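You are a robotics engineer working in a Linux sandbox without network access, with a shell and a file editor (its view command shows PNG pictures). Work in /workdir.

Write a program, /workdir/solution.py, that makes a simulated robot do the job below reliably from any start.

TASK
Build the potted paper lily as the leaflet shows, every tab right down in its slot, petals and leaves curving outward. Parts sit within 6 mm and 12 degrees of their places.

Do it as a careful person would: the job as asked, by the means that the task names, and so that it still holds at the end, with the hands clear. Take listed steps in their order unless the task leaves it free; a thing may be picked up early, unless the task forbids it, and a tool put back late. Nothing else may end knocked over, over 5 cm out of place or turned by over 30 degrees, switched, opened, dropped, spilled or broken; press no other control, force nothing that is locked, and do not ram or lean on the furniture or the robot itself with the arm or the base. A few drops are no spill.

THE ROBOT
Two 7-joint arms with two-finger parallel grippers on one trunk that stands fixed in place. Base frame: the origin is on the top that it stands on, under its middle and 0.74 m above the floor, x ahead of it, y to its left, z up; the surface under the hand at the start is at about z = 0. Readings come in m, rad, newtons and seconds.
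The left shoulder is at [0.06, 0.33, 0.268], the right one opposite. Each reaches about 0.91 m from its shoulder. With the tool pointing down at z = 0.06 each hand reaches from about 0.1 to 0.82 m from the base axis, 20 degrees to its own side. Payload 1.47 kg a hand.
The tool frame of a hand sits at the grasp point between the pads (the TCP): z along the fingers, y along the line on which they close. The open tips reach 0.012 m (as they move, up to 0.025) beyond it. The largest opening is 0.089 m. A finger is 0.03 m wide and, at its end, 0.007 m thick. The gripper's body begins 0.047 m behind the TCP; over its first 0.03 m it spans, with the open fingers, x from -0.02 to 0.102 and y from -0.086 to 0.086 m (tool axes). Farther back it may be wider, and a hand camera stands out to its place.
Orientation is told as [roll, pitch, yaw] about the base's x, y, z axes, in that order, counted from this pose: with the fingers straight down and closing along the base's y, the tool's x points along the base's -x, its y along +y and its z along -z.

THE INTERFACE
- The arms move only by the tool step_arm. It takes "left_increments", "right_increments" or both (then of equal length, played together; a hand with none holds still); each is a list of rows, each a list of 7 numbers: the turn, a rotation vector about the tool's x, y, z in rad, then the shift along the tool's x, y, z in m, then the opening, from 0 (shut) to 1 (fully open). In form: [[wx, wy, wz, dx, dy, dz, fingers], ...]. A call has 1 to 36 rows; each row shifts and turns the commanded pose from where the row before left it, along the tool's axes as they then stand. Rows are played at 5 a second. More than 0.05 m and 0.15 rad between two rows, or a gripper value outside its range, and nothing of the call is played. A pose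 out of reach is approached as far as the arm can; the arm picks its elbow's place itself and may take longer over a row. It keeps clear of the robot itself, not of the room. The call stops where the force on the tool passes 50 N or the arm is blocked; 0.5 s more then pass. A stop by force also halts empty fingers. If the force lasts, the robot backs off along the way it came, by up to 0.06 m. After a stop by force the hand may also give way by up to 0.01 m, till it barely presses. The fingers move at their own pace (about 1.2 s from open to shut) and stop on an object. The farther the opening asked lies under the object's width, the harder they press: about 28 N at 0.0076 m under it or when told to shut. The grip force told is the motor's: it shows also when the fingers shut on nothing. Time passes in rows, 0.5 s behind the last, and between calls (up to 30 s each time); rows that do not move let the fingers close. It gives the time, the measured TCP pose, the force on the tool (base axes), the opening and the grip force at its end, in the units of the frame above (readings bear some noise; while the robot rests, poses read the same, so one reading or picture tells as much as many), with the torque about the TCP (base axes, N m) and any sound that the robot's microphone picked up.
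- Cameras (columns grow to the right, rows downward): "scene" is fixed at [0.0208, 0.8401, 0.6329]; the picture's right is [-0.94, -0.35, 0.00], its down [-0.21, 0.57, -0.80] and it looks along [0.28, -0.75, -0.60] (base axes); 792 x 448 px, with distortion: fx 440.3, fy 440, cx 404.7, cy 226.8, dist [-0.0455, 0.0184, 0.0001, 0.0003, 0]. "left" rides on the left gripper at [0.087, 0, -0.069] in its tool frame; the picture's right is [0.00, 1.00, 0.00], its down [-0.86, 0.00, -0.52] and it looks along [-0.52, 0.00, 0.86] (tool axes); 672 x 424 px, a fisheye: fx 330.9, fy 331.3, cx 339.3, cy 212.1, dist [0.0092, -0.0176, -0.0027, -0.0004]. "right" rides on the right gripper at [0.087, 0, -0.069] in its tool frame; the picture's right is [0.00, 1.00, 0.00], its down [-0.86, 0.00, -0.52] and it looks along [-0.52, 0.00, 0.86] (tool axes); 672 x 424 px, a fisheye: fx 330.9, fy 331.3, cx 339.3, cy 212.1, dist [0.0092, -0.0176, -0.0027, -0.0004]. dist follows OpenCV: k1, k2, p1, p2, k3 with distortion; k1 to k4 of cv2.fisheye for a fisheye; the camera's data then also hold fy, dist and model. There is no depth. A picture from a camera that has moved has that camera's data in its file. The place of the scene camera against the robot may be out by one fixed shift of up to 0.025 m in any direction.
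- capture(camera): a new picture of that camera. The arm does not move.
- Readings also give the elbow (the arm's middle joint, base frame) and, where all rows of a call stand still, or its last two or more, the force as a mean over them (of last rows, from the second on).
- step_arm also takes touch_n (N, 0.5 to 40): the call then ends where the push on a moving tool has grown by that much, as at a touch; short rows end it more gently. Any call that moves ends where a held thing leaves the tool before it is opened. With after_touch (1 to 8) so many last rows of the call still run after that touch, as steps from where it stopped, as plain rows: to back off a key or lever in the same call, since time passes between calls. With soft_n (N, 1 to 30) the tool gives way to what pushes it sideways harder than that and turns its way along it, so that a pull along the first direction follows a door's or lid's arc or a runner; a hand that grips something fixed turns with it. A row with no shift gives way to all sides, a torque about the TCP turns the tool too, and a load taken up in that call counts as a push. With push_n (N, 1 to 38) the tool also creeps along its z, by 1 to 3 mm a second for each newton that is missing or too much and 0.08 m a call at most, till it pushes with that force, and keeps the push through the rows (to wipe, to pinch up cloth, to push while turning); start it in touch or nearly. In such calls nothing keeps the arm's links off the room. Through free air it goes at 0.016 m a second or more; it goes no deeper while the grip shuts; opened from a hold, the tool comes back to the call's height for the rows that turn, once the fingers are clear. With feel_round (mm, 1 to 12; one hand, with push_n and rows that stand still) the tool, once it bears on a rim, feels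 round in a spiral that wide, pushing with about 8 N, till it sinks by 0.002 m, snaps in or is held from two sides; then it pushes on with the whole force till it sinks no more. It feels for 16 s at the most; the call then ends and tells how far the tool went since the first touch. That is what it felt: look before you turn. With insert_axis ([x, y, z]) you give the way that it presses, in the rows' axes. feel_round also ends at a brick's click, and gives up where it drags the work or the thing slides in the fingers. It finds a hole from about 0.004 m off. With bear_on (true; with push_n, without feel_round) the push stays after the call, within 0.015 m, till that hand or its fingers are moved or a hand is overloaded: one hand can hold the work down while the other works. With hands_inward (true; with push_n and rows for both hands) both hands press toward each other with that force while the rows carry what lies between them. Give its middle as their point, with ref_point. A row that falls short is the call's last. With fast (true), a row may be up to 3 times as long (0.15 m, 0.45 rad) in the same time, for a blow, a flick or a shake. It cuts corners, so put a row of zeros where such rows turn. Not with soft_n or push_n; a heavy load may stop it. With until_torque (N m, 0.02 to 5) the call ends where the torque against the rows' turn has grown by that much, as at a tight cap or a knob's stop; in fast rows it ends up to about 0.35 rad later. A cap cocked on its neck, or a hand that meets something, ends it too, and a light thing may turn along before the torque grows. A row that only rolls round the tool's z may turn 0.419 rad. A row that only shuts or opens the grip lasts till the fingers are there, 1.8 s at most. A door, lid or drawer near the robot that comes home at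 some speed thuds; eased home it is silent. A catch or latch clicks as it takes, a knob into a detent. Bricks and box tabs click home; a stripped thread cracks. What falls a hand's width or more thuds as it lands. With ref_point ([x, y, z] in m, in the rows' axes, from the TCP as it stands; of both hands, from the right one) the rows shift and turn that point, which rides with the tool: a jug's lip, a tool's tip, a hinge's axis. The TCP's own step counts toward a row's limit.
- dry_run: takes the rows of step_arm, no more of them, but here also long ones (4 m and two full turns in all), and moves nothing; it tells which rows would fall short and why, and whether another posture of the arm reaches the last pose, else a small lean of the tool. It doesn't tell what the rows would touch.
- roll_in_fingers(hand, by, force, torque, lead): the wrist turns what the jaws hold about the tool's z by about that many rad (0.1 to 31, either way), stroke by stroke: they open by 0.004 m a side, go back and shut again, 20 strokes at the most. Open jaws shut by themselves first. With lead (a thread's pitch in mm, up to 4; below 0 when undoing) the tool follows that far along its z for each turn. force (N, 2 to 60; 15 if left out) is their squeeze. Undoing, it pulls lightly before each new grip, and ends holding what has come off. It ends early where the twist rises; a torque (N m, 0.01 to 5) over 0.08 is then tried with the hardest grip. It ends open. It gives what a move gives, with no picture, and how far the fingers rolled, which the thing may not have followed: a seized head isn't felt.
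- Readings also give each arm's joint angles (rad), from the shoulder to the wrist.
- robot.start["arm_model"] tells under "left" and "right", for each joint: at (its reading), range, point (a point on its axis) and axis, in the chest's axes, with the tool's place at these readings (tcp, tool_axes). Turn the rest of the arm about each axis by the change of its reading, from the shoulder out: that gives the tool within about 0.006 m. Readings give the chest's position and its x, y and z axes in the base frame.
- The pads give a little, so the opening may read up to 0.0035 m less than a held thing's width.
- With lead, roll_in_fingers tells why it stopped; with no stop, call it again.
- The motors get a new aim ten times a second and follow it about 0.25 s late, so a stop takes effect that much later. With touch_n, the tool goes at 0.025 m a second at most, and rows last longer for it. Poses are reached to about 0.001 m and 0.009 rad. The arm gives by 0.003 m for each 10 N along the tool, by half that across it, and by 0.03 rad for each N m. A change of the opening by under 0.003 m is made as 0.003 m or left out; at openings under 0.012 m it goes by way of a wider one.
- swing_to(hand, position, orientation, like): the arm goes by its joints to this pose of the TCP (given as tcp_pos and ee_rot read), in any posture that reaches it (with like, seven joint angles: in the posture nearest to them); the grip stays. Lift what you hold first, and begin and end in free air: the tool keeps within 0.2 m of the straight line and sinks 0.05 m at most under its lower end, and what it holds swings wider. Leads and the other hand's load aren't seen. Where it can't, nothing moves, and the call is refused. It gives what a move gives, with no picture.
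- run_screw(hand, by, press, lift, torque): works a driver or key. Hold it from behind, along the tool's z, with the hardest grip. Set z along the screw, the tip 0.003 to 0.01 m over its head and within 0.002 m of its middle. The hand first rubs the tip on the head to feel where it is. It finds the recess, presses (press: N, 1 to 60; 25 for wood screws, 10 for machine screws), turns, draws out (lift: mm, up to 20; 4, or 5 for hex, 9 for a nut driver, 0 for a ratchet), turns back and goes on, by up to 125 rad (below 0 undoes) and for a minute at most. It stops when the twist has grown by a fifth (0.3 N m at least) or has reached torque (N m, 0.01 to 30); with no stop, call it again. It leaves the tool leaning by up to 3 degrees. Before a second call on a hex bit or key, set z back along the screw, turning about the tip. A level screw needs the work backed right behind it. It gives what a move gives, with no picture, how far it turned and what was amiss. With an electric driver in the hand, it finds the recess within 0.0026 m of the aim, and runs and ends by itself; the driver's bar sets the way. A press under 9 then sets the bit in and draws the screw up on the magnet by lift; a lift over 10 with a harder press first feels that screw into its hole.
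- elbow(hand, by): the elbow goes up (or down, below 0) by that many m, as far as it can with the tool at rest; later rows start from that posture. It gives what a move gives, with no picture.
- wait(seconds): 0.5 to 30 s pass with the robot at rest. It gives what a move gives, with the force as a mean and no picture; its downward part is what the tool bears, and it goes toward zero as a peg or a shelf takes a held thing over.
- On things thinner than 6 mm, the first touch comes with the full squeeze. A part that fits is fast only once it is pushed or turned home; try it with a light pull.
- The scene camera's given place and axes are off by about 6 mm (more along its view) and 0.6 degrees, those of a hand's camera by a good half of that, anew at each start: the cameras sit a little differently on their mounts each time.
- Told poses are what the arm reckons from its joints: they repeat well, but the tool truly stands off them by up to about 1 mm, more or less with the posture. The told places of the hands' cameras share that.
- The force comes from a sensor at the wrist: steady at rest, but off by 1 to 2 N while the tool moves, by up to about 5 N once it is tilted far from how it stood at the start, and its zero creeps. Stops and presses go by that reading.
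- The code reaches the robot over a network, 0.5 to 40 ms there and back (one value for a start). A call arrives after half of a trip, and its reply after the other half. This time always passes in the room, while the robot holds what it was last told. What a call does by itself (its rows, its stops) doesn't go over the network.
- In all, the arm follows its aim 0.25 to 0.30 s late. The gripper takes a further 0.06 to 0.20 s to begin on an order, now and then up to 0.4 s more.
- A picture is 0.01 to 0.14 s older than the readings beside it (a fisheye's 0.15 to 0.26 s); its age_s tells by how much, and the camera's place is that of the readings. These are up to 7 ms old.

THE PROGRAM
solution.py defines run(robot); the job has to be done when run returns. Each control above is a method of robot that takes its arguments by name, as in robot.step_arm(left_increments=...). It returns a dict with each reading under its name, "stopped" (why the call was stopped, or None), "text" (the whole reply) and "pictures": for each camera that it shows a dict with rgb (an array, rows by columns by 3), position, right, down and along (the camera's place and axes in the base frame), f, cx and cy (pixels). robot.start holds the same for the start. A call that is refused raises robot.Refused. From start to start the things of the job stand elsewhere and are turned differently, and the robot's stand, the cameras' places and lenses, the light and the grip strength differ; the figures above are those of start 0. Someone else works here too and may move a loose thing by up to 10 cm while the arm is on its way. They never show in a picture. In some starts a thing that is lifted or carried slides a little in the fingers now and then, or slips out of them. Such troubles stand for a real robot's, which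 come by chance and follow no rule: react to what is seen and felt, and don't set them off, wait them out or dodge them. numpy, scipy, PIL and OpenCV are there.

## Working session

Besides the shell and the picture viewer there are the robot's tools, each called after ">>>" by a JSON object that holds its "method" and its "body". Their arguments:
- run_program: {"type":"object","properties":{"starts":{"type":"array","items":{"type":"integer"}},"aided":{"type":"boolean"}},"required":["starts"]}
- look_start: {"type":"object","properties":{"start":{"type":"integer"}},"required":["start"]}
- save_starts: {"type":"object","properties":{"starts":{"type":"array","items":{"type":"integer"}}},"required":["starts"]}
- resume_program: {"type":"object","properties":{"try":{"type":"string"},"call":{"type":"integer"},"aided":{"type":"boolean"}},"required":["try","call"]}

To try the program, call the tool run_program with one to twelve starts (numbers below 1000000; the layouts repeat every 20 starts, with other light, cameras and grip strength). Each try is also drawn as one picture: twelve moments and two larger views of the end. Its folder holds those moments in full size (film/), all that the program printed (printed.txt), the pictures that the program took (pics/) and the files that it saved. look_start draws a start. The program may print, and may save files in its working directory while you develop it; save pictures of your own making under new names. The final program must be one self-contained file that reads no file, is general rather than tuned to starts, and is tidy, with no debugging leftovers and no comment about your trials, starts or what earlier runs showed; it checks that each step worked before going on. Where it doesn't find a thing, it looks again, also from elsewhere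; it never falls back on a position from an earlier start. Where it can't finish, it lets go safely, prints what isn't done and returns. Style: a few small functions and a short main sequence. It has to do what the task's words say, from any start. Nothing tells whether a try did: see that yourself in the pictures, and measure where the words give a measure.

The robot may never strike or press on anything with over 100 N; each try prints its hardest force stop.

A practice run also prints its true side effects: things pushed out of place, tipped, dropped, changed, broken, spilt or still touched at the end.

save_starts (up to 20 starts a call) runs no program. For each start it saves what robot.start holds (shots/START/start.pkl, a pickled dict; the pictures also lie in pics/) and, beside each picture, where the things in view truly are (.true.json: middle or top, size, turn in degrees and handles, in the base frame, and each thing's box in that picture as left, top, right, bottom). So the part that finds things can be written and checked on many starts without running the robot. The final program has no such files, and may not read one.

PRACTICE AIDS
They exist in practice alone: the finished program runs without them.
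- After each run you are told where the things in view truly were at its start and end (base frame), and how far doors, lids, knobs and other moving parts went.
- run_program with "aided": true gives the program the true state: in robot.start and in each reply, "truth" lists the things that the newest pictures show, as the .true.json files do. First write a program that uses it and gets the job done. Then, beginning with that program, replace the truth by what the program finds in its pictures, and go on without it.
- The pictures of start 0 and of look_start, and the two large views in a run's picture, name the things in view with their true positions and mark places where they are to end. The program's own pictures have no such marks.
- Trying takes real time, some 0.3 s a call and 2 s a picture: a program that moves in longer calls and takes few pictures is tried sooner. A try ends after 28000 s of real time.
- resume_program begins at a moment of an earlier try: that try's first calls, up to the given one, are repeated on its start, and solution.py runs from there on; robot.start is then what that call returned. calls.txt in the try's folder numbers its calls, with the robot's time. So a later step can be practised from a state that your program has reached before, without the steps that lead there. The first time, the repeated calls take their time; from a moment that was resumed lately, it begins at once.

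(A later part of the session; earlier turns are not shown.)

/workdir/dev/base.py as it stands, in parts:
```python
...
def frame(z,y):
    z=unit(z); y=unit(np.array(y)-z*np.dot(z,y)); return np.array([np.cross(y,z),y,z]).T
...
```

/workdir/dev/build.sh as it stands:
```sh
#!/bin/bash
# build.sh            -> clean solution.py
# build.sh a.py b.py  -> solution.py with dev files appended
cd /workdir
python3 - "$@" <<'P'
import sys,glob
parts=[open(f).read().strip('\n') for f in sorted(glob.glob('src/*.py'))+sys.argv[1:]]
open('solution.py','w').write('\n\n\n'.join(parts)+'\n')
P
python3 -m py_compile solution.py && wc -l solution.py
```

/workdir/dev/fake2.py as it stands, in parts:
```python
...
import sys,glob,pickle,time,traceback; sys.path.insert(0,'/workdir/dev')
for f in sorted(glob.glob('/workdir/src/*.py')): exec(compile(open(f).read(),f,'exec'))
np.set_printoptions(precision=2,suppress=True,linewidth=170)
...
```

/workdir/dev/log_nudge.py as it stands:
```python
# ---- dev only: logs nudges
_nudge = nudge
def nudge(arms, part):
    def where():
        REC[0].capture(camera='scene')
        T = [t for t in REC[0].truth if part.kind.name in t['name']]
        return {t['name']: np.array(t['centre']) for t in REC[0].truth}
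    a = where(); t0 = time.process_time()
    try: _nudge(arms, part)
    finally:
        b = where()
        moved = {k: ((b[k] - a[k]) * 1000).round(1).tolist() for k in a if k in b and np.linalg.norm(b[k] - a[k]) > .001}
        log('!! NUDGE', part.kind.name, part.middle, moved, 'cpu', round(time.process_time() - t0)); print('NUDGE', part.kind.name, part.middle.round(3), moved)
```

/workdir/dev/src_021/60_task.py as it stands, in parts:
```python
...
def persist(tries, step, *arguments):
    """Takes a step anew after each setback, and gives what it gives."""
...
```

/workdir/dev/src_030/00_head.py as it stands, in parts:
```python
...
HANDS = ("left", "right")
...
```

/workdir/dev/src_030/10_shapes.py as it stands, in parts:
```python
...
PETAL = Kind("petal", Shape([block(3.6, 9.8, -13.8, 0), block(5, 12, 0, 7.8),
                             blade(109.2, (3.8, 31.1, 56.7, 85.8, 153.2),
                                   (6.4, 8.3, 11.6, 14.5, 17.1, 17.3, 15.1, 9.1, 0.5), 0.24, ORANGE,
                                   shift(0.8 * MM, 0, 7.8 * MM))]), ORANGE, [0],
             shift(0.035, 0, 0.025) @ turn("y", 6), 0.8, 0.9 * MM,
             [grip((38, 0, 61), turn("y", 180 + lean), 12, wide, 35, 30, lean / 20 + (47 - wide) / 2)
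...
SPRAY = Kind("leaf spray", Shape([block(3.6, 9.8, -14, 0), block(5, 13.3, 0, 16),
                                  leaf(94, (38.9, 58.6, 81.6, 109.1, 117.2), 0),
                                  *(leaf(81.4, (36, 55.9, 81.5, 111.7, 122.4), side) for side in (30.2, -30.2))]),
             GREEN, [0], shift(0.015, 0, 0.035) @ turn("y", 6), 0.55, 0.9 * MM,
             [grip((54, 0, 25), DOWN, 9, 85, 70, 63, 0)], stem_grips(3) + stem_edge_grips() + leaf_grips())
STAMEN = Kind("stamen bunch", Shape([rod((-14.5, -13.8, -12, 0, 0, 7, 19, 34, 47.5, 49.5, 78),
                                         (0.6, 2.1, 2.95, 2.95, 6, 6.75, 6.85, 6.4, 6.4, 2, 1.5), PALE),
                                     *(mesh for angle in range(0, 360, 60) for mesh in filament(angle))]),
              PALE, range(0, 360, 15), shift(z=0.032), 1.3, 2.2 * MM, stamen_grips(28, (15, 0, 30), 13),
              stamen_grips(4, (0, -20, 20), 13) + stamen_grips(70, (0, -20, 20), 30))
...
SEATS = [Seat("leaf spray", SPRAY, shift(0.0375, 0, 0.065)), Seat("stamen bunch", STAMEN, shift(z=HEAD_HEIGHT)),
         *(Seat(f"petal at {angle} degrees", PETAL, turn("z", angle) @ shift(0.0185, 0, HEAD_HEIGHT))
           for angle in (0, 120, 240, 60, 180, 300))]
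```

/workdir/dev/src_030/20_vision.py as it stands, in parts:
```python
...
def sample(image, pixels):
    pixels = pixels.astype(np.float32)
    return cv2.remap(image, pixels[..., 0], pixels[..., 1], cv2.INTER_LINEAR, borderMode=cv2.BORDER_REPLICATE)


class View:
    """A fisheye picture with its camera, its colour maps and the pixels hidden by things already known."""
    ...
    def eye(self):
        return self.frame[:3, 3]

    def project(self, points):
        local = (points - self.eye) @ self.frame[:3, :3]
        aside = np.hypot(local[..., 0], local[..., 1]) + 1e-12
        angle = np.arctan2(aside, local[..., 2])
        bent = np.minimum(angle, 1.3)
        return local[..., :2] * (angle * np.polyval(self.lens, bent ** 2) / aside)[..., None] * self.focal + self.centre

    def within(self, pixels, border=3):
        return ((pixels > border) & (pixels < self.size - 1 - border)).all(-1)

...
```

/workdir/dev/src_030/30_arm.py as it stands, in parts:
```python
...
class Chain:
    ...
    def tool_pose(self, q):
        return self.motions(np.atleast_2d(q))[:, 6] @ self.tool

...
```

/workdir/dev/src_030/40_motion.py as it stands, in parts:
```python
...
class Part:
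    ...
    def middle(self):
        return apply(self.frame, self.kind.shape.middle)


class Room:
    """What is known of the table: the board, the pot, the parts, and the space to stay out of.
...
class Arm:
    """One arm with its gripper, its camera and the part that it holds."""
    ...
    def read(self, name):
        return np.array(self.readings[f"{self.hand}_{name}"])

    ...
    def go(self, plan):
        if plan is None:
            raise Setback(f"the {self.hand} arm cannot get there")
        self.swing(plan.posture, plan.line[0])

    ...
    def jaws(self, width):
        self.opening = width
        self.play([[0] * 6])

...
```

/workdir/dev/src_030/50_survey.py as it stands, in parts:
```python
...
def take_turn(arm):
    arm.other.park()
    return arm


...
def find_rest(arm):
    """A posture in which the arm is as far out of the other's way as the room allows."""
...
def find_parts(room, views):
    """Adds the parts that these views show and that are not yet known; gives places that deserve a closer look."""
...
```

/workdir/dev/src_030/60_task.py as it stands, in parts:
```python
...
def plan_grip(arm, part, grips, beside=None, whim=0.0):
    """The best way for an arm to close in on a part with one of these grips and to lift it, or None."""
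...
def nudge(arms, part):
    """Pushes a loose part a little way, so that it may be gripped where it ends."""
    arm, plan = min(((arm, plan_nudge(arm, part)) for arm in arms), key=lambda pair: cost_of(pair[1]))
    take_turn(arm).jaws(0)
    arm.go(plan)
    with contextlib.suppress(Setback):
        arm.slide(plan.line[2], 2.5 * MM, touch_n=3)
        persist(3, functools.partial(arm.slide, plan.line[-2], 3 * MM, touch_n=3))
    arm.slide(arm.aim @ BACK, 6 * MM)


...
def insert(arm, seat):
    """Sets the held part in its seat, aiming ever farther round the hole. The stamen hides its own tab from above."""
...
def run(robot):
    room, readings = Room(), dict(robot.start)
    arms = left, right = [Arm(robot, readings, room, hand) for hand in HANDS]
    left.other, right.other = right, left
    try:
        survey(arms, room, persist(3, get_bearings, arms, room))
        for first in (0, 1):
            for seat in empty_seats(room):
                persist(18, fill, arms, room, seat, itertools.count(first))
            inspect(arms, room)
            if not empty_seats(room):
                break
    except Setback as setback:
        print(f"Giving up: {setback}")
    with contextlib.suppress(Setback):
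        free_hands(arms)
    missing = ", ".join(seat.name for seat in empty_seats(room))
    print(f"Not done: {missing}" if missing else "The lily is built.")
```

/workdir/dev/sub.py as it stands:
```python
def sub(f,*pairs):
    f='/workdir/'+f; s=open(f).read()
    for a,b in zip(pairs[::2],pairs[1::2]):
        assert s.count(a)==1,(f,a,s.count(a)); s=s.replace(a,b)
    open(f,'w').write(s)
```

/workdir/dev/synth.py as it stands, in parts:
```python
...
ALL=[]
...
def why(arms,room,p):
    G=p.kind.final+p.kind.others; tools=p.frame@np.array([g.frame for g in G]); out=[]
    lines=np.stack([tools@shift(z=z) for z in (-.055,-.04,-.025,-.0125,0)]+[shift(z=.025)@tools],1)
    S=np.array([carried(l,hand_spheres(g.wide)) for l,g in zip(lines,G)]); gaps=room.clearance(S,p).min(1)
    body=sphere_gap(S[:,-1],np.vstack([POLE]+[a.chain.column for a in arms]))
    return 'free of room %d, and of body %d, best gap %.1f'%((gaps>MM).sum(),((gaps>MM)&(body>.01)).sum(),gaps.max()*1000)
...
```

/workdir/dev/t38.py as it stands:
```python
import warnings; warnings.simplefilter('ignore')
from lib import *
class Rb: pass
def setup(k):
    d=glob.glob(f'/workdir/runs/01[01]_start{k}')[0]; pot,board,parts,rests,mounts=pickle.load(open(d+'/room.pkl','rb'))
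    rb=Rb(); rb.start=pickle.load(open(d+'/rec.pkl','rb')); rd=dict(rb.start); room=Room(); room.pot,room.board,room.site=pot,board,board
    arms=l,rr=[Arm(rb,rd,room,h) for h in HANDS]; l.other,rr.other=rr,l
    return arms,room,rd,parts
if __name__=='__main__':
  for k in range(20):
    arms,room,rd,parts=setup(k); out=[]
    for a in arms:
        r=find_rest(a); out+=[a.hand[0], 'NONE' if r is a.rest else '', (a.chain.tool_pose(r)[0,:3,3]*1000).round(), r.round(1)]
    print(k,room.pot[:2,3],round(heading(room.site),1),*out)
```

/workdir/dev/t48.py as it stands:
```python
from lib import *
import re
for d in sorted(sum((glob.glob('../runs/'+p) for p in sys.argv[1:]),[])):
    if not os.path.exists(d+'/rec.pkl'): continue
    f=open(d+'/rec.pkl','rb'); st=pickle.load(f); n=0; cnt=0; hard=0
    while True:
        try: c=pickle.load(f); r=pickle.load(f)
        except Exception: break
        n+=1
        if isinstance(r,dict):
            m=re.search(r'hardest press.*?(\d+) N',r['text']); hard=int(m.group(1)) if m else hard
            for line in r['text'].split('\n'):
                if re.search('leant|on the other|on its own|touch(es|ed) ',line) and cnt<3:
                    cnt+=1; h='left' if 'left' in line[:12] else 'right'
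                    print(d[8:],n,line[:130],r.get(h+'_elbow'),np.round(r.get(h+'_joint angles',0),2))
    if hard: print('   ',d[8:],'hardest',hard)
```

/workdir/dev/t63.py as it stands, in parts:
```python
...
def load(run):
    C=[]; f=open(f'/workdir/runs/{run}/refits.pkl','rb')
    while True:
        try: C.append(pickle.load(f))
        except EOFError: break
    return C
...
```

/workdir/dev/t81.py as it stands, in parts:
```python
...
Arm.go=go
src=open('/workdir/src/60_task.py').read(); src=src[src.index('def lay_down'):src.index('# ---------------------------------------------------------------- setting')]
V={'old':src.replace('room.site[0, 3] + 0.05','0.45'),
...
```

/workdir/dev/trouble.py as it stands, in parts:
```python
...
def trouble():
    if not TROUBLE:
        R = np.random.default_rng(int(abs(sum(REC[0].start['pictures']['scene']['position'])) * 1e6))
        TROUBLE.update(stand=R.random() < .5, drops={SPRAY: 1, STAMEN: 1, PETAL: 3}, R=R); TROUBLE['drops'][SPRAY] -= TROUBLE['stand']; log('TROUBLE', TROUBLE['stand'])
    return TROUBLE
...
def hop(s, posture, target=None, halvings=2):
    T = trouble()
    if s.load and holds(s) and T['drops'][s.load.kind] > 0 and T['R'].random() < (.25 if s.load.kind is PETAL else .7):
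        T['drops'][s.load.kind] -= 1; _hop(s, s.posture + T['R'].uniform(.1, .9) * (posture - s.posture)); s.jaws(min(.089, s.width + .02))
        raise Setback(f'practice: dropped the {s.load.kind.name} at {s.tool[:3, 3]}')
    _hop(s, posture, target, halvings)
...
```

```bash
cd /workdir && cat > dev/t90.py <<'E'
import json,glob,sys,cv2,numpy as np,re,warnings; warnings.simplefilter('ignore')
for f in sorted(glob.glob('/workdir/src/*.py')): exec(compile(open(f).read(),f,'exec'))
d=sys.argv[1]; c=np.array([.44,.175,.02]); T=[]
for f in sorted(glob.glob(d+'/pics/*_left.png'),key=lambda f:int(f.split('/')[-1].split('_')[0])):
    n=int(f.split('/')[-1].split('_')[0])
    if n<400: continue
    j=json.load(open(f[:-4]+'.json')); j['rgb']=cv2.imread(f)[:,:,::-1]; v=View(j,np.eye(4))
    if v.eye[2]<.38 or not v.within(v.project(c),40) or abs(v.eye[1]-.33)>.1: continue
    x,y=np.meshgrid(np.linspace(.15,-.15,210),np.linspace(.15,-.15,210),indexing='ij'); im=sample(v.image,v.project(c+np.stack([x,y,0*x],-1)))
    im=(255*(im[:,:,::-1]/255)**.7).astype(np.uint8).copy(); cv2.putText(im,str(n),(4,16),0,.5,(255,255,255),2); T.append(im)
T+=[0*T[0]]*(-len(T)%6); cv2.imwrite('/tmp/m.png',np.vstack([np.hstack(T[i:i+6]) for i in range(0,len(T),6)]))
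E
python3 dev/t90.py runs/030_start1923
```

```text
(no output)
```

View /tmp/m.png

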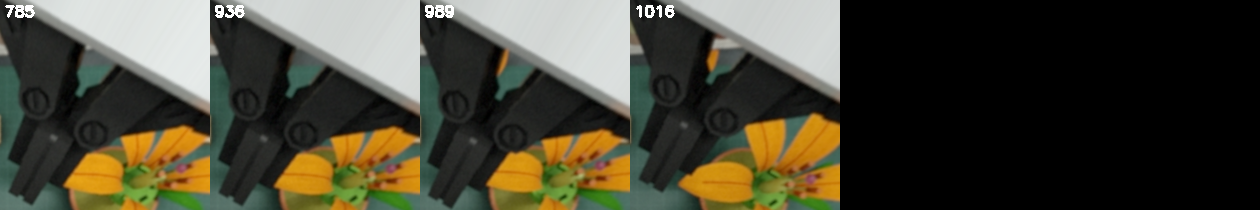

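```bash
cd /workdir && sed -i "s/\*_left.png/*_[lr]*t.png/; s/if n<400: continue/if n<660: continue/; s/if v.eye\[2\]<.38 or not v.within(v.project(c),40) or abs(v.eye\[1\]-.33)>.1: continue/if v.eye[2]<.36 or not v.within(v.project(c),20) or v.project(c)[1]>300 or np.linalg.norm(v.eye[:2]-c[:2])>.33: continue/; s/%6/%7/; s/i+6/i+7/; s/len(T),6/len(T),7/; s/210/180/g" dev/t90.py && python3 dev/t90.py runs/030_start1923
```

```text
(no output)
```

View /tmp/m.png

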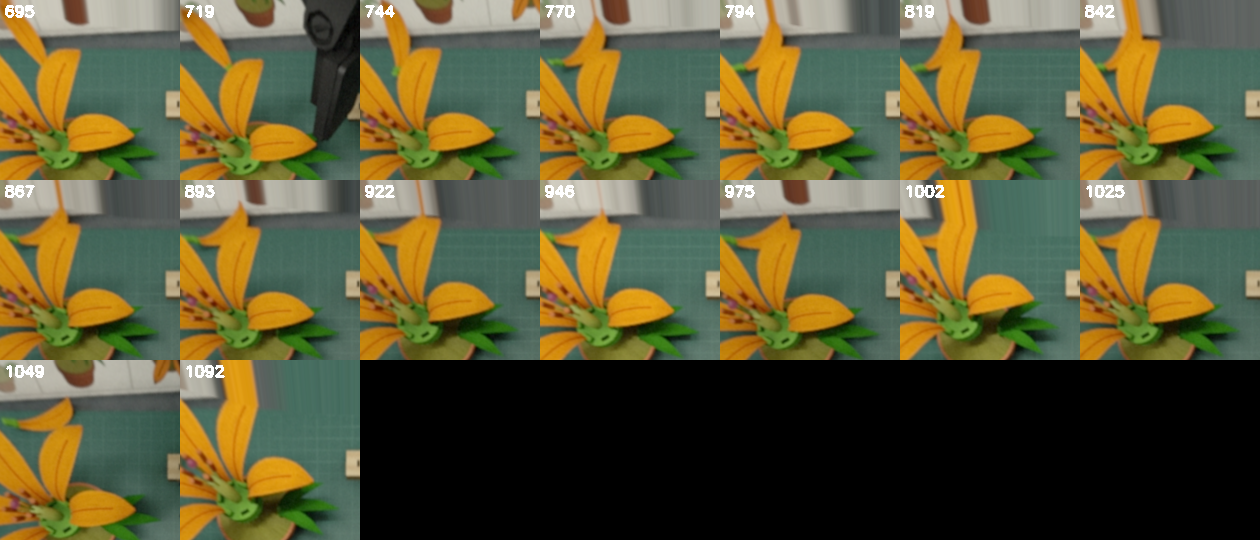

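```bash
cd /workdir/dev && cat > t91.py <<'E'
from synth import *
import json
d='/workdir/runs/030_start1923/pics/'
start,pot,board,parts=ALL[3]
def state(ns):
    room=Room(); room.pot,room.board,room.site,room.floor=pot,board,board,0
    rb=Rb(); rb.start=start; rd=dict(start); arms=l,r=[Arm(rb,rd,room,h) for h in HANDS]; l.other,r.other=r,l
    for a in arms: a.rest=find_rest(a); a.readings[a.hand+'_joint angles']=a.rest
    room.parts=[Part(s.kind,room.pot@s.frame,s) for s in SEATS[:7]]
    V=[]
    for n in ns:
        f=glob.glob(d+f'{n}_*.png')[0]; j=json.load(open(f[:-4]+'.json')); j['rgb']=cv2.imread(f)[:,:,::-1]; V.append(View(j,np.eye(4)))
    find_parts(room,V); return arms,room
if __name__=='__main__':
  F=[]
  for ns in ((682,685,691,695),(730,733,739,744),(757,760,766,770),(806,810,815,819),(880,883,889,893),(962,965,971,975),(1037,1040,1046,1049)):
    arms,room=state(ns)
    if len(room.parts)<8: print(ns,'none'); continue
    p=room.parts[-1]; F.append(p.frame)
    print(ns,p.middle.round(3),'tab',p.frame[:3,3].round(3),'up',p.frame[2,:3].round(2),why(arms,room,p),[(lambda x:x and round(x.cost))(plan_grip(a,p,p.kind.others)) for a in arms],flush=True)
  pickle.dump(F,open('/tmp/F.pkl','wb'))
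E
OMP_NUM_THREADS=1 timeout 550 python3 t91.py
```

```text
(682, 685, 691, 695) none
(730, 733, 739, 744) none
(757, 760, 766, 770) none
(806, 810, 815, 819) none
(880, 883, 889, 893) none
(962, 965, 971, 975) [0.273 0.202 0.159] tab [0.305 0.188 0.122] up [-0.21 -0.05  0.98] free of room 4, and of body 4, best gap 5.4 [None, None]
(1037, 1040, 1046, 1049) [0.491 0.243 0.028] tab [0.471 0.285 0.048] up [ 0.56 -0.01 -0.83] free of room 102, and of body 102, best gap 29.6 [0, 7]
```

```bash
cd /workdir && python3 - <<'E'
import sys; sys.path.insert(0,'dev')
from sub import sub
sub('src/60_task.py',
'''    take_turn(arm).jaws(0)
    arm.go(plan)
''','''    part.lost = True
    take_turn(arm).jaws(0)
    arm.go(plan)
''',
'"""Pushes a loose part a little way, so that it may be gripped where it ends."""','"""Pushes a loose part a little way, so that it may be gripped once it has been found again."""',
'persist(18, fill','persist(24, fill')
s=open('dev/trouble.py').read()
# drop petals mostly on the far side and near the flower
s=s.replace("T['R'].random() < (.25 if s.load.kind is PETAL else .7)","T['R'].random() < ((.6 if (s.chain.tool_pose(posture)[0, 0, 3] > s.room.pot[0, 3] + .03) else .08) if s.load.kind is PETAL else .7)").replace("T['R'].uniform(.1, .9)","T['R'].uniform(.5, 1)").replace("stand=R.random() < .5, drops={SPRAY: 1, STAMEN: 1, PETAL: 3}","stand=False, drops={SPRAY: 1, STAMEN: 1, PETAL: 4}")
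open('dev/trouble2.py','w').write(s)
E
dev/build.sh dev/debug.py dev/trouble2.py dev/log_nudge.py; rm -rf dev/src_031; cp -r src dev/src_031
```

```text
1823 solution.py
```

>>> {"method": "run_program", "body": {"starts": [1943,1964,1985,2007,2029,2050,2075,2098], "aided": true}}

```text
start 1943: the program ran to its end; ended at 1913 s after 1114 calls; force stops 0; side effects: none; picture: runs/031_start1943/film.png
truly, at the start (base frame, m): leaf spray middle [0.41, -0.016, 0.035], turned -90.0 degrees; stamen bunch middle [0.458, 0.181, 0.019], turned 101.0 degrees; lily petal middle [0.196, 0.257, 0.011], turned 86.0 degrees; lily petal middle [0.3, 0.405, 0.048], turned 0.0 degrees; lily petal middle [0.22, 0.56, 0.007], turned -70.0 degrees; lily petal middle [0.151, 0.007, 0.008], turned -41.0 degrees; lily petal middle [0.3, -0.055, 0.048], turned 0.0 degrees; lily petal middle [0.111, -0.169, 0.008], turned -12.0 degrees; lily pot middle [0.315, 0.175, 0.065], turned -90.0 degrees; lily project board middle [0.36, 0.175, 0.012], turned -90.0 degrees; lily leaflet middle [0.636, 0.162, 0.133], turned -87.0 degrees
truly, at the end (base frame, m): leaf spray middle [0.315, 0.097, 0.076], turned -90.0 degrees; stamen bunch middle [0.315, 0.175, 0.157], turned 134.0 degrees; lily petal middle [0.366, 0.205, 0.145], turned 30.0 degrees; lily petal middle [0.366, 0.146, 0.145], turned -30.0 degrees; lily petal middle [0.264, 0.146, 0.145], turned -150.0 degrees; lily petal middle [0.315, 0.234, 0.145], turned 90.0 degrees; lily petal middle [0.315, 0.117, 0.145], turned -90.0 degrees; lily petal middle [0.264, 0.204, 0.145], turned 150.0 degrees
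Trying again: practice: dropped the leaf spray at [0.44  0.015 0.136]
Trying again: the right hand cannot get at the leaf spray
Trying again: the right hand cannot get at the leaf spray
Trying again: practice: dropped the stamen bunch at [0.324 0.153 0.365]
Trying again: the stamen bunch has to be laid where it can be taken better
Trying again: the left arm stopped (left hand): the held thing left the tool; the commanded pose is now the measured one
Trying again: practice: dropped the petal at [0.186 0.023 0.121]
Trying again: the petal slipped from the right hand
Trying again: the left arm stopped (left hand): the held thing left the tool; the commanded pose is now the measured one
Trying again: the right arm finds no free way
Trying again: the petal has to be laid where it can be taken better
Trying again: practice: dropped the petal at [0.262 0.282 0.168]
Trying again: practice: dropped the petal at [0.273 0.238 0.199]
Trying again: the petal slipped from the right hand
Trying again: the right hand cannot get at the petal
Trying again: the petal has to be laid where it can be taken better
The lily is built.
real 3151 calls 1114

start 1964: the program ran to its end; ended at 1555 s after 907 calls; force stops 0; side effects: none; picture: runs/031_start1964/film.png
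truly, at the start (base frame, m): leaf spray middle [0.36, -0.266, 0.035], turned -90.0 degrees; stamen bunch middle [0.367, 0.038, 0.019], turned 25.0 degrees; lily petal middle [0.25, 0.085, 0.048], turned 0.0 degrees; lily petal middle [0.25, 0.155, 0.048], turned 0.0 degrees; lily petal middle [0.091, 0.198, 0.008], turned -6.0 degrees; lily petal middle [0.145, -0.227, 0.017], turned -2.0 degrees; lily petal middle [0.25, -0.305, 0.048], turned 0.0 degrees; lily petal middle [0.255, -0.452, 0.018], turned 80.0 degrees; lily leaflet middle [0.581, -0.065, 0.133], turned -89.0 degrees; lily pot middle [0.265, -0.075, 0.065], turned -90.0 degrees; lily project board middle [0.31, -0.075, 0.012], turned -90.0 degrees
truly, at the end (base frame, m): leaf spray middle [0.265, -0.153, 0.076], turned -90.0 degrees; stamen bunch middle [0.265, -0.074, 0.157], turned 136.0 degrees; lily petal middle [0.316, -0.046, 0.145], turned 30.0 degrees; lily petal middle [0.316, -0.104, 0.145], turned -30.0 degrees; lily petal middle [0.214, -0.104, 0.145], turned -150.0 degrees; lily petal middle [0.265, -0.016, 0.145], turned 90.0 degrees; lily petal middle [0.265, -0.133, 0.145], turned -90.0 degrees; lily petal middle [0.214, -0.045, 0.145], turned 150.0 degrees
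Trying again: practice: dropped the leaf spray at [ 0.389 -0.285  0.112]
Trying again: practice: dropped the stamen bunch at [0.381 0.064 0.12 ]
Trying again: practice: dropped the petal at [ 0.349 -0.032  0.241]
Trying again: the left hand cannot get at the petal
Trying again: the petal has to be laid where it can be taken better
Trying again: practice: dropped the petal at [ 0.343 -0.033  0.345]
Trying again: practice: dropped the petal at [ 0.35  -0.369  0.137]
Trying again: the petal slipped from the right hand
Trying again: practice: dropped the petal at [ 0.374 -0.186  0.163]
Trying again: the petal slipped from the right hand
Trying again: the petal has to be laid where it can be taken better
The lily is built.
real 2567 calls 907

start 1985: the program ran to its end; ended at 1788 s after 1032 calls; force stops 0; side effects: none; picture: runs/031_start1985/film.png
truly, at the start (base frame, m): leaf spray middle [0.41, -0.166, 0.035], turned -90.0 degrees; stamen bunch middle [0.376, 0.159, 0.019], turned -4.0 degrees; lily petal middle [0.3, 0.185, 0.048], turned 0.0 degrees; lily petal middle [0.3, 0.255, 0.048], turned 0.0 degrees; lily petal middle [0.3, 0.325, 0.048], turned 0.0 degrees; lily petal middle [0.174, -0.136, 0.012], turned 12.0 degrees; lily petal middle [0.3, -0.205, 0.048], turned 0.0 degrees; lily petal middle [0.3, -0.275, 0.048], turned 0.0 degrees; lily pot middle [0.315, 0.025, 0.065], turned -90.0 degrees; lily project board middle [0.36, 0.025, 0.012], turned -90.0 degrees; lily leaflet middle [0.639, 0.015, 0.133], turned -93.0 degrees
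truly, at the end (base frame, m): leaf spray middle [0.315, -0.053, 0.076], turned -90.0 degrees; stamen bunch middle [0.315, 0.025, 0.157], turned -165.0 degrees; lily petal middle [0.315, -0.033, 0.145], turned -90.0 degrees; lily petal middle [0.366, -0.004, 0.145], turned -30.0 degrees; lily petal middle [0.266, 0.053, 0.147], turned 150.0 degrees; lily petal middle [0.366, 0.054, 0.145], turned 30.0 degrees; lily petal middle [0.264, -0.004, 0.145], turned -150.0 degrees; lily petal middle [0.316, 0.084, 0.145], turned 90.0 degrees
Trying again: practice: dropped the leaf spray at [ 0.399 -0.105  0.181]
Trying again: practice: dropped the stamen bunch at [0.437 0.023 0.142]
Trying again: practice: dropped the petal at [ 0.382 -0.237  0.201]
Trying again: practice: dropped the petal at [0.35  0.313 0.233]
Trying again: practice: dropped the petal at [0.407 0.059 0.219]
Trying again: practice: dropped the petal at [0.437 0.115 0.245]
NUDGE petal [0.399 0.123 0.021] {}
Trying again: the petal had to be nudged to where it can be taken
NUDGE petal [0.406 0.076 0.035] {'lily petal': [55.0, -40.0, 26.0]}
Trying again: the petal had to be nudged to where it can be taken
Trying again: the right hand cannot get at the petal
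Trying again: the right arm stopped in row 11 (right hand): the force on the tool changed by as much as was asked; the commanded pose now lies on the row's line, as far along as the tool got
Trying again: the right arm stopped in row 2 (right hand): the force on the tool changed by as much as was asked; the commanded pose now lies on the row's line, as far along as the tool got
NUDGE petal [0.402 0.124 0.021] {}
Trying again: the petal had to be nudged to where it can be taken
NUDGE petal [0.408 0.125 0.02 ] {}
Trying again: the petal had to be nudged to where it can be taken
Trying again: the right hand missed the petal
The lily is built.
real 2871 calls 1032

start 2007: the program ran to its end; ended at 1606 s after 932 calls; force stops 0; side effects: none; picture: runs/031_start2007/film.png
truly, at the start (base frame, m): leaf spray middle [0.41, -0.216, 0.035], turned -90.0 degrees; stamen bunch middle [0.493, 0.069, 0.016], turned 10.0 degrees; lily petal middle [0.134, 0.152, 0.008], turned -79.0 degrees; lily petal middle [0.3, 0.205, 0.048], turned 0.0 degrees; lily petal middle [0.3, 0.275, 0.048], turned 0.0 degrees; lily petal middle [0.3, -0.185, 0.048], turned 0.0 degrees; lily petal middle [0.3, -0.255, 0.048], turned 0.0 degrees; lily petal middle [0.186, -0.358, 0.013], turned 4.0 degrees; lily pot middle [0.315, -0.025, 0.065], turned -90.0 degrees; lily project board middle [0.36, -0.025, 0.012], turned -90.0 degrees; lily leaflet middle [0.635, -0.025, 0.133], turned -90.0 degrees
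truly, at the end (base frame, m): leaf spray middle [0.315, -0.103, 0.076], turned -90.0 degrees; stamen bunch middle [0.315, -0.025, 0.157], turned -135.0 degrees; lily petal middle [0.264, -0.054, 0.145], turned -150.0 degrees; lily petal middle [0.315, -0.083, 0.145], turned -90.0 degrees; lily petal middle [0.366, 0.005, 0.145], turned 30.0 degrees; lily petal middle [0.315, 0.034, 0.145], turned 90.0 degrees; lily petal middle [0.264, 0.004, 0.145], turned 150.0 degrees; lily petal middle [0.366, -0.054, 0.145], turned -30.0 degrees
Trying again: practice: dropped the leaf spray at [ 0.365 -0.199  0.163]
Trying again: the right hand cannot set the stamen bunch as it holds it
Trying again: practice: dropped the stamen bunch at [ 0.174 -0.149  0.111]
Trying again: practice: dropped the petal at [ 0.407 -0.265  0.234]
Trying again: practice: dropped the petal at [0.386 0.089 0.204]
Trying again: the petal has to be laid where it can be taken better
Trying again: practice: dropped the petal at [ 0.392 -0.033  0.264]
Trying again: the petal slipped from the left hand
Trying again: practice: dropped the petal at [0.398 0.108 0.255]
The lily is built.
real 2608 calls 932

start 2029: the program ran to its end; ended at 1537 s after 906 calls; force stops 0; side effects: none; picture: runs/031_start2029/film.png
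truly, at the start (base frame, m): leaf spray middle [0.36, -0.116, 0.035], turned -90.0 degrees; stamen bunch middle [0.326, 0.295, 0.019], turned -170.0 degrees; lily petal middle [0.25, 0.235, 0.048], turned 0.0 degrees; lily petal middle [0.25, 0.305, 0.048], turned 0.0 degrees; lily petal middle [0.25, 0.375, 0.048], turned 0.0 degrees; lily petal middle [0.25, -0.085, 0.048], turned 0.0 degrees; lily petal middle [0.25, -0.155, 0.048], turned 0.0 degrees; lily petal middle [0.298, -0.327, 0.006], turned -116.0 degrees; lily pot middle [0.265, 0.075, 0.065], turned -90.0 degrees; lily leaflet middle [0.59, 0.123, 0.133], turned -89.0 degrees; lily project board middle [0.31, 0.075, 0.012], turned -90.0 degrees
truly, at the end (base frame, m): leaf spray middle [0.265, -0.003, 0.076], turned -90.0 degrees; stamen bunch middle [0.265, 0.076, 0.157], turned 120.0 degrees; lily petal middle [0.214, 0.046, 0.145], turned -150.0 degrees; lily petal middle [0.316, 0.104, 0.145], turned 30.0 degrees; lily petal middle [0.265, 0.131, 0.147], turned 90.0 degrees; lily petal middle [0.265, 0.017, 0.145], turned -90.0 degrees; lily petal middle [0.316, 0.046, 0.145], turned -30.0 degrees; lily petal middle [0.214, 0.105, 0.145], turned 150.0 degrees
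Trying again: practice: dropped the leaf spray at [ 0.31  -0.066  0.146]
Trying again: practice: dropped the stamen bunch at [0.367 0.264 0.098]
Trying again: practice: dropped the petal at [0.349 0.133 0.211]
Trying again: practice: dropped the petal at [ 0.333 -0.324  0.115]
Trying again: the petal slipped from the right hand
Trying again: practice: dropped the petal at [ 0.355 -0.049  0.228]
Trying again: the petal has to be laid where it can be taken better
Trying again: practice: dropped the petal at [ 0.344 -0.055  0.086]
NUDGE petal [0.336 0.193 0.021] {}
Trying again: the petal had to be nudged to where it can be taken
Trying again: the right arm stopped in row 11 (right hand): the force on the tool changed by as much as was asked; the commanded pose now lies on the row's line, as far along as the tool got
Trying again: the right arm stopped in row 2 (right hand): the force on the tool changed by as much as was asked; the commanded pose now lies on the row's line, as far along as the tool got
NUDGE petal [0.336 0.19  0.023] {}
Trying again: the petal had to be nudged to where it can be taken
Trying again: the right arm stopped in row 20 (right hand): the force on the tool changed by as much as was asked; the commanded pose now lies on the row's line, as far along as the tool got
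Trying again: the right arm stopped in row 3 (right hand): the force on the tool changed by as much as was asked; the commanded pose now lies on the row's line, as far along as the tool got
NUDGE petal [0.337 0.188 0.022] {}
Trying again: the petal had to be nudged to where it can be taken
NUDGE petal [0.349 0.181 0.023] {}
Trying again: the petal had to be nudged to where it can be taken
The lily is built.
real 2404 calls 906

start 2050: the program ran to its end; ended at 1406 s after 847 calls; force stops 0; side effects: none; picture: runs/031_start2050/film.png
truly, at the start (base frame, m): leaf spray middle [0.41, -0.166, 0.035], turned -90.0 degrees; stamen bunch middle [0.494, -0.088, 0.019], turned -109.0 degrees; lily petal middle [0.3, 0.185, 0.048], turned 0.0 degrees; lily petal middle [0.3, 0.255, 0.048], turned 0.0 degrees; lily petal middle [0.239, 0.423, 0.014], turned -70.0 degrees; lily petal middle [0.3, -0.135, 0.048], turned 0.0 degrees; lily petal middle [0.3, -0.205, 0.048], turned 0.0 degrees; lily petal middle [0.3, -0.275, 0.048], turned 0.0 degrees; lily leaflet middle [0.644, 0.01, 0.133], turned -89.0 degrees; lily pot middle [0.315, 0.025, 0.065], turned -90.0 degrees; lily project board middle [0.36, 0.025, 0.012], turned -90.0 degrees
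truly, at the end (base frame, m): leaf spray middle [0.315, -0.053, 0.076], turned -90.0 degrees; stamen bunch middle [0.315, 0.025, 0.157], turned 76.0 degrees; lily petal middle [0.315, -0.034, 0.145], turned -90.0 degrees; lily petal middle [0.366, -0.004, 0.145], turned -30.0 degrees; lily petal middle [0.266, 0.053, 0.147], turned 150.0 degrees; lily petal middle [0.366, 0.054, 0.145], turned 30.0 degrees; lily petal middle [0.315, 0.084, 0.145], turned 90.0 degrees; lily petal middle [0.264, -0.004, 0.145], turned -150.0 degrees
Trying again: practice: dropped the leaf spray at [ 0.409 -0.135  0.143]
Trying again: practice: dropped the stamen bunch at [ 0.365 -0.063  0.19 ]
Trying again: practice: dropped the petal at [ 0.331 -0.159  0.154]
Trying again: practice: dropped the petal at [ 0.42  -0.093  0.205]
Trying again: practice: dropped the petal at [ 0.352 -0.26   0.175]
Trying again: practice: dropped the petal at [0.428 0.123 0.207]
Trying again: the petal slipped from the right hand
Trying again: the right hand missed the petal
Trying again: the petal has to be laid where it can be taken better
The lily is built.
real 2123 calls 847

start 2075: the program ran to its end; ended at 1994 s after 1223 calls; force stops 0; side effects: none; picture: runs/031_start2075/film.png
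truly, at the start (base frame, m): leaf spray middle [0.36, -0.266, 0.035], turned -90.0 degrees; stamen bunch middle [0.402, 0.058, 0.019], turned 2.0 degrees; lily petal middle [0.25, 0.085, 0.048], turned 0.0 degrees; lily petal middle [0.25, 0.155, 0.048], turned 0.0 degrees; lily petal middle [0.25, 0.225, 0.048], turned 0.0 degrees; lily petal middle [0.25, -0.235, 0.048], turned 0.0 degrees; lily petal middle [0.14, -0.163, 0.014], turned -99.0 degrees; lily petal middle [0.075, -0.46, 0.008], turned -18.0 degrees; lily leaflet middle [0.576, -0.065, 0.133], turned -89.0 degrees; lily pot middle [0.265, -0.075, 0.065], turned -90.0 degrees; lily project board middle [0.31, -0.075, 0.012], turned -90.0 degrees
truly, at the end (base frame, m): leaf spray middle [0.257, -0.151, 0.076], turned -94.0 degrees; stamen bunch middle [0.263, -0.073, 0.157], turned -120.0 degrees; lily petal middle [0.259, -0.131, 0.145], turned -94.0 degrees; lily petal middle [0.214, -0.039, 0.145], turned 146.0 degrees; lily petal middle [0.315, -0.047, 0.145], turned 26.0 degrees; lily petal middle [0.311, -0.106, 0.145], turned -34.0 degrees; lily petal middle [0.21, -0.099, 0.145], turned -154.0 degrees; lily petal middle [0.267, -0.014, 0.145], turned 86.0 degrees
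Trying again: practice: dropped the leaf spray at [ 0.374 -0.26   0.16 ]
Trying again: practice: dropped the stamen bunch at [ 0.309 -0.074  0.244]
Trying again: no stamen bunch is to be seen
Trying again: the stamen bunch has to be laid where it can be taken better
Trying again: practice: dropped the petal at [ 0.347 -0.036  0.244]
Trying again: the petal has to be laid where it can be taken better
Trying again: practice: dropped the petal at [ 0.38  -0.118  0.263]
Trying again: the petal has to be laid where it can be taken better
Trying again: practice: dropped the petal at [0.457 0.149 0.102]
Trying again: the petal slipped from the right hand
Trying again: practice: dropped the petal at [0.368 0.043 0.101]
Trying again: the petal slipped from the right hand
Trying again: the petal has to be laid where it can be taken better
Trying again: the petal has to be laid where it can be taken better
Trying again: the left hand cannot get at the petal
Trying again: the petal has to be laid where it can be taken better
Trying again: the right hand cannot get at the petal
Trying again: the petal has to be laid where it can be taken better
The lily is built.
real 3036 calls 1223

start 2098: the program ran to its end; ended at 1452 s after 843 calls; force stops 0; side effects: none; picture: runs/031_start2098/film.png
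truly, at the start (base frame, m): leaf spray middle [0.41, -0.416, 0.035], turned -90.0 degrees; stamen bunch middle [0.427, -0.153, 0.019], turned 112.0 degrees; lily petal middle [0.157, -0.082, 0.008], turned -101.0 degrees; lily petal middle [0.3, 0.005, 0.048], turned 0.0 degrees; lily petal middle [0.216, 0.212, 0.008], turned -80.0 degrees; lily petal middle [0.3, -0.385, 0.048], turned 0.0 degrees; lily petal middle [0.3, -0.455, 0.048], turned 0.0 degrees; lily petal middle [0.148, -0.489, 0.008], turned -28.0 degrees; lily pot middle [0.315, -0.225, 0.065], turned -90.0 degrees; lily leaflet middle [0.636, -0.315, 0.133], turned -92.0 degrees; lily project board middle [0.36, -0.225, 0.012], turned -90.0 degrees
truly, at the end (base frame, m): leaf spray middle [0.317, -0.302, 0.076], turned -89.0 degrees; stamen bunch middle [0.316, -0.224, 0.157], turned 154.0 degrees; lily petal middle [0.265, -0.194, 0.145], turned 151.0 degrees; lily petal middle [0.315, -0.283, 0.145], turned -89.0 degrees; lily petal middle [0.265, -0.254, 0.145], turned -149.0 degrees; lily petal middle [0.315, -0.165, 0.145], turned 91.0 degrees; lily petal middle [0.367, -0.252, 0.145], turned -29.0 degrees; lily petal middle [0.365, -0.193, 0.145], turned 31.0 degrees
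Trying again: practice: dropped the leaf spray at [ 0.392 -0.427  0.11 ]
Trying again: practice: dropped the stamen bunch at [ 0.428 -0.139  0.085]
Trying again: practice: dropped the petal at [ 0.407 -0.503  0.328]
Trying again: practice: dropped the petal at [ 0.418 -0.074  0.172]
Trying again: the petal slipped from the left hand
Trying again: practice: dropped the petal at [ 0.385 -0.271  0.33 ]
Trying again: the petal slipped from the right hand
Trying again: practice: dropped the petal at [0.358 0.203 0.189]
Trying again: the petal slipped from the right hand
The lily is built.
real 2303 calls 843
```

```bash
cd /workdir && python3 dev/t48.py 'runs/031*'; dev/build.sh && cp solution.py dev/solution_031.py && diff dev/solution_030.py solution.py; grep -n "log(\|pickle\|truth\|open(" solution.py
```

```text
1674 solution.py
1451c1451
<     """Pushes a loose part a little way, so that it may be gripped where it ends."""
---
>     """Pushes a loose part a little way, so that it may be gripped once it has been found again."""
1452a1453
>     part.lost = True
1664c1665
<                 persist(18, fill, arms, room, seat, itertools.count(first))
---
>                 persist(24, fill, arms, room, seat, itertools.count(first))
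```

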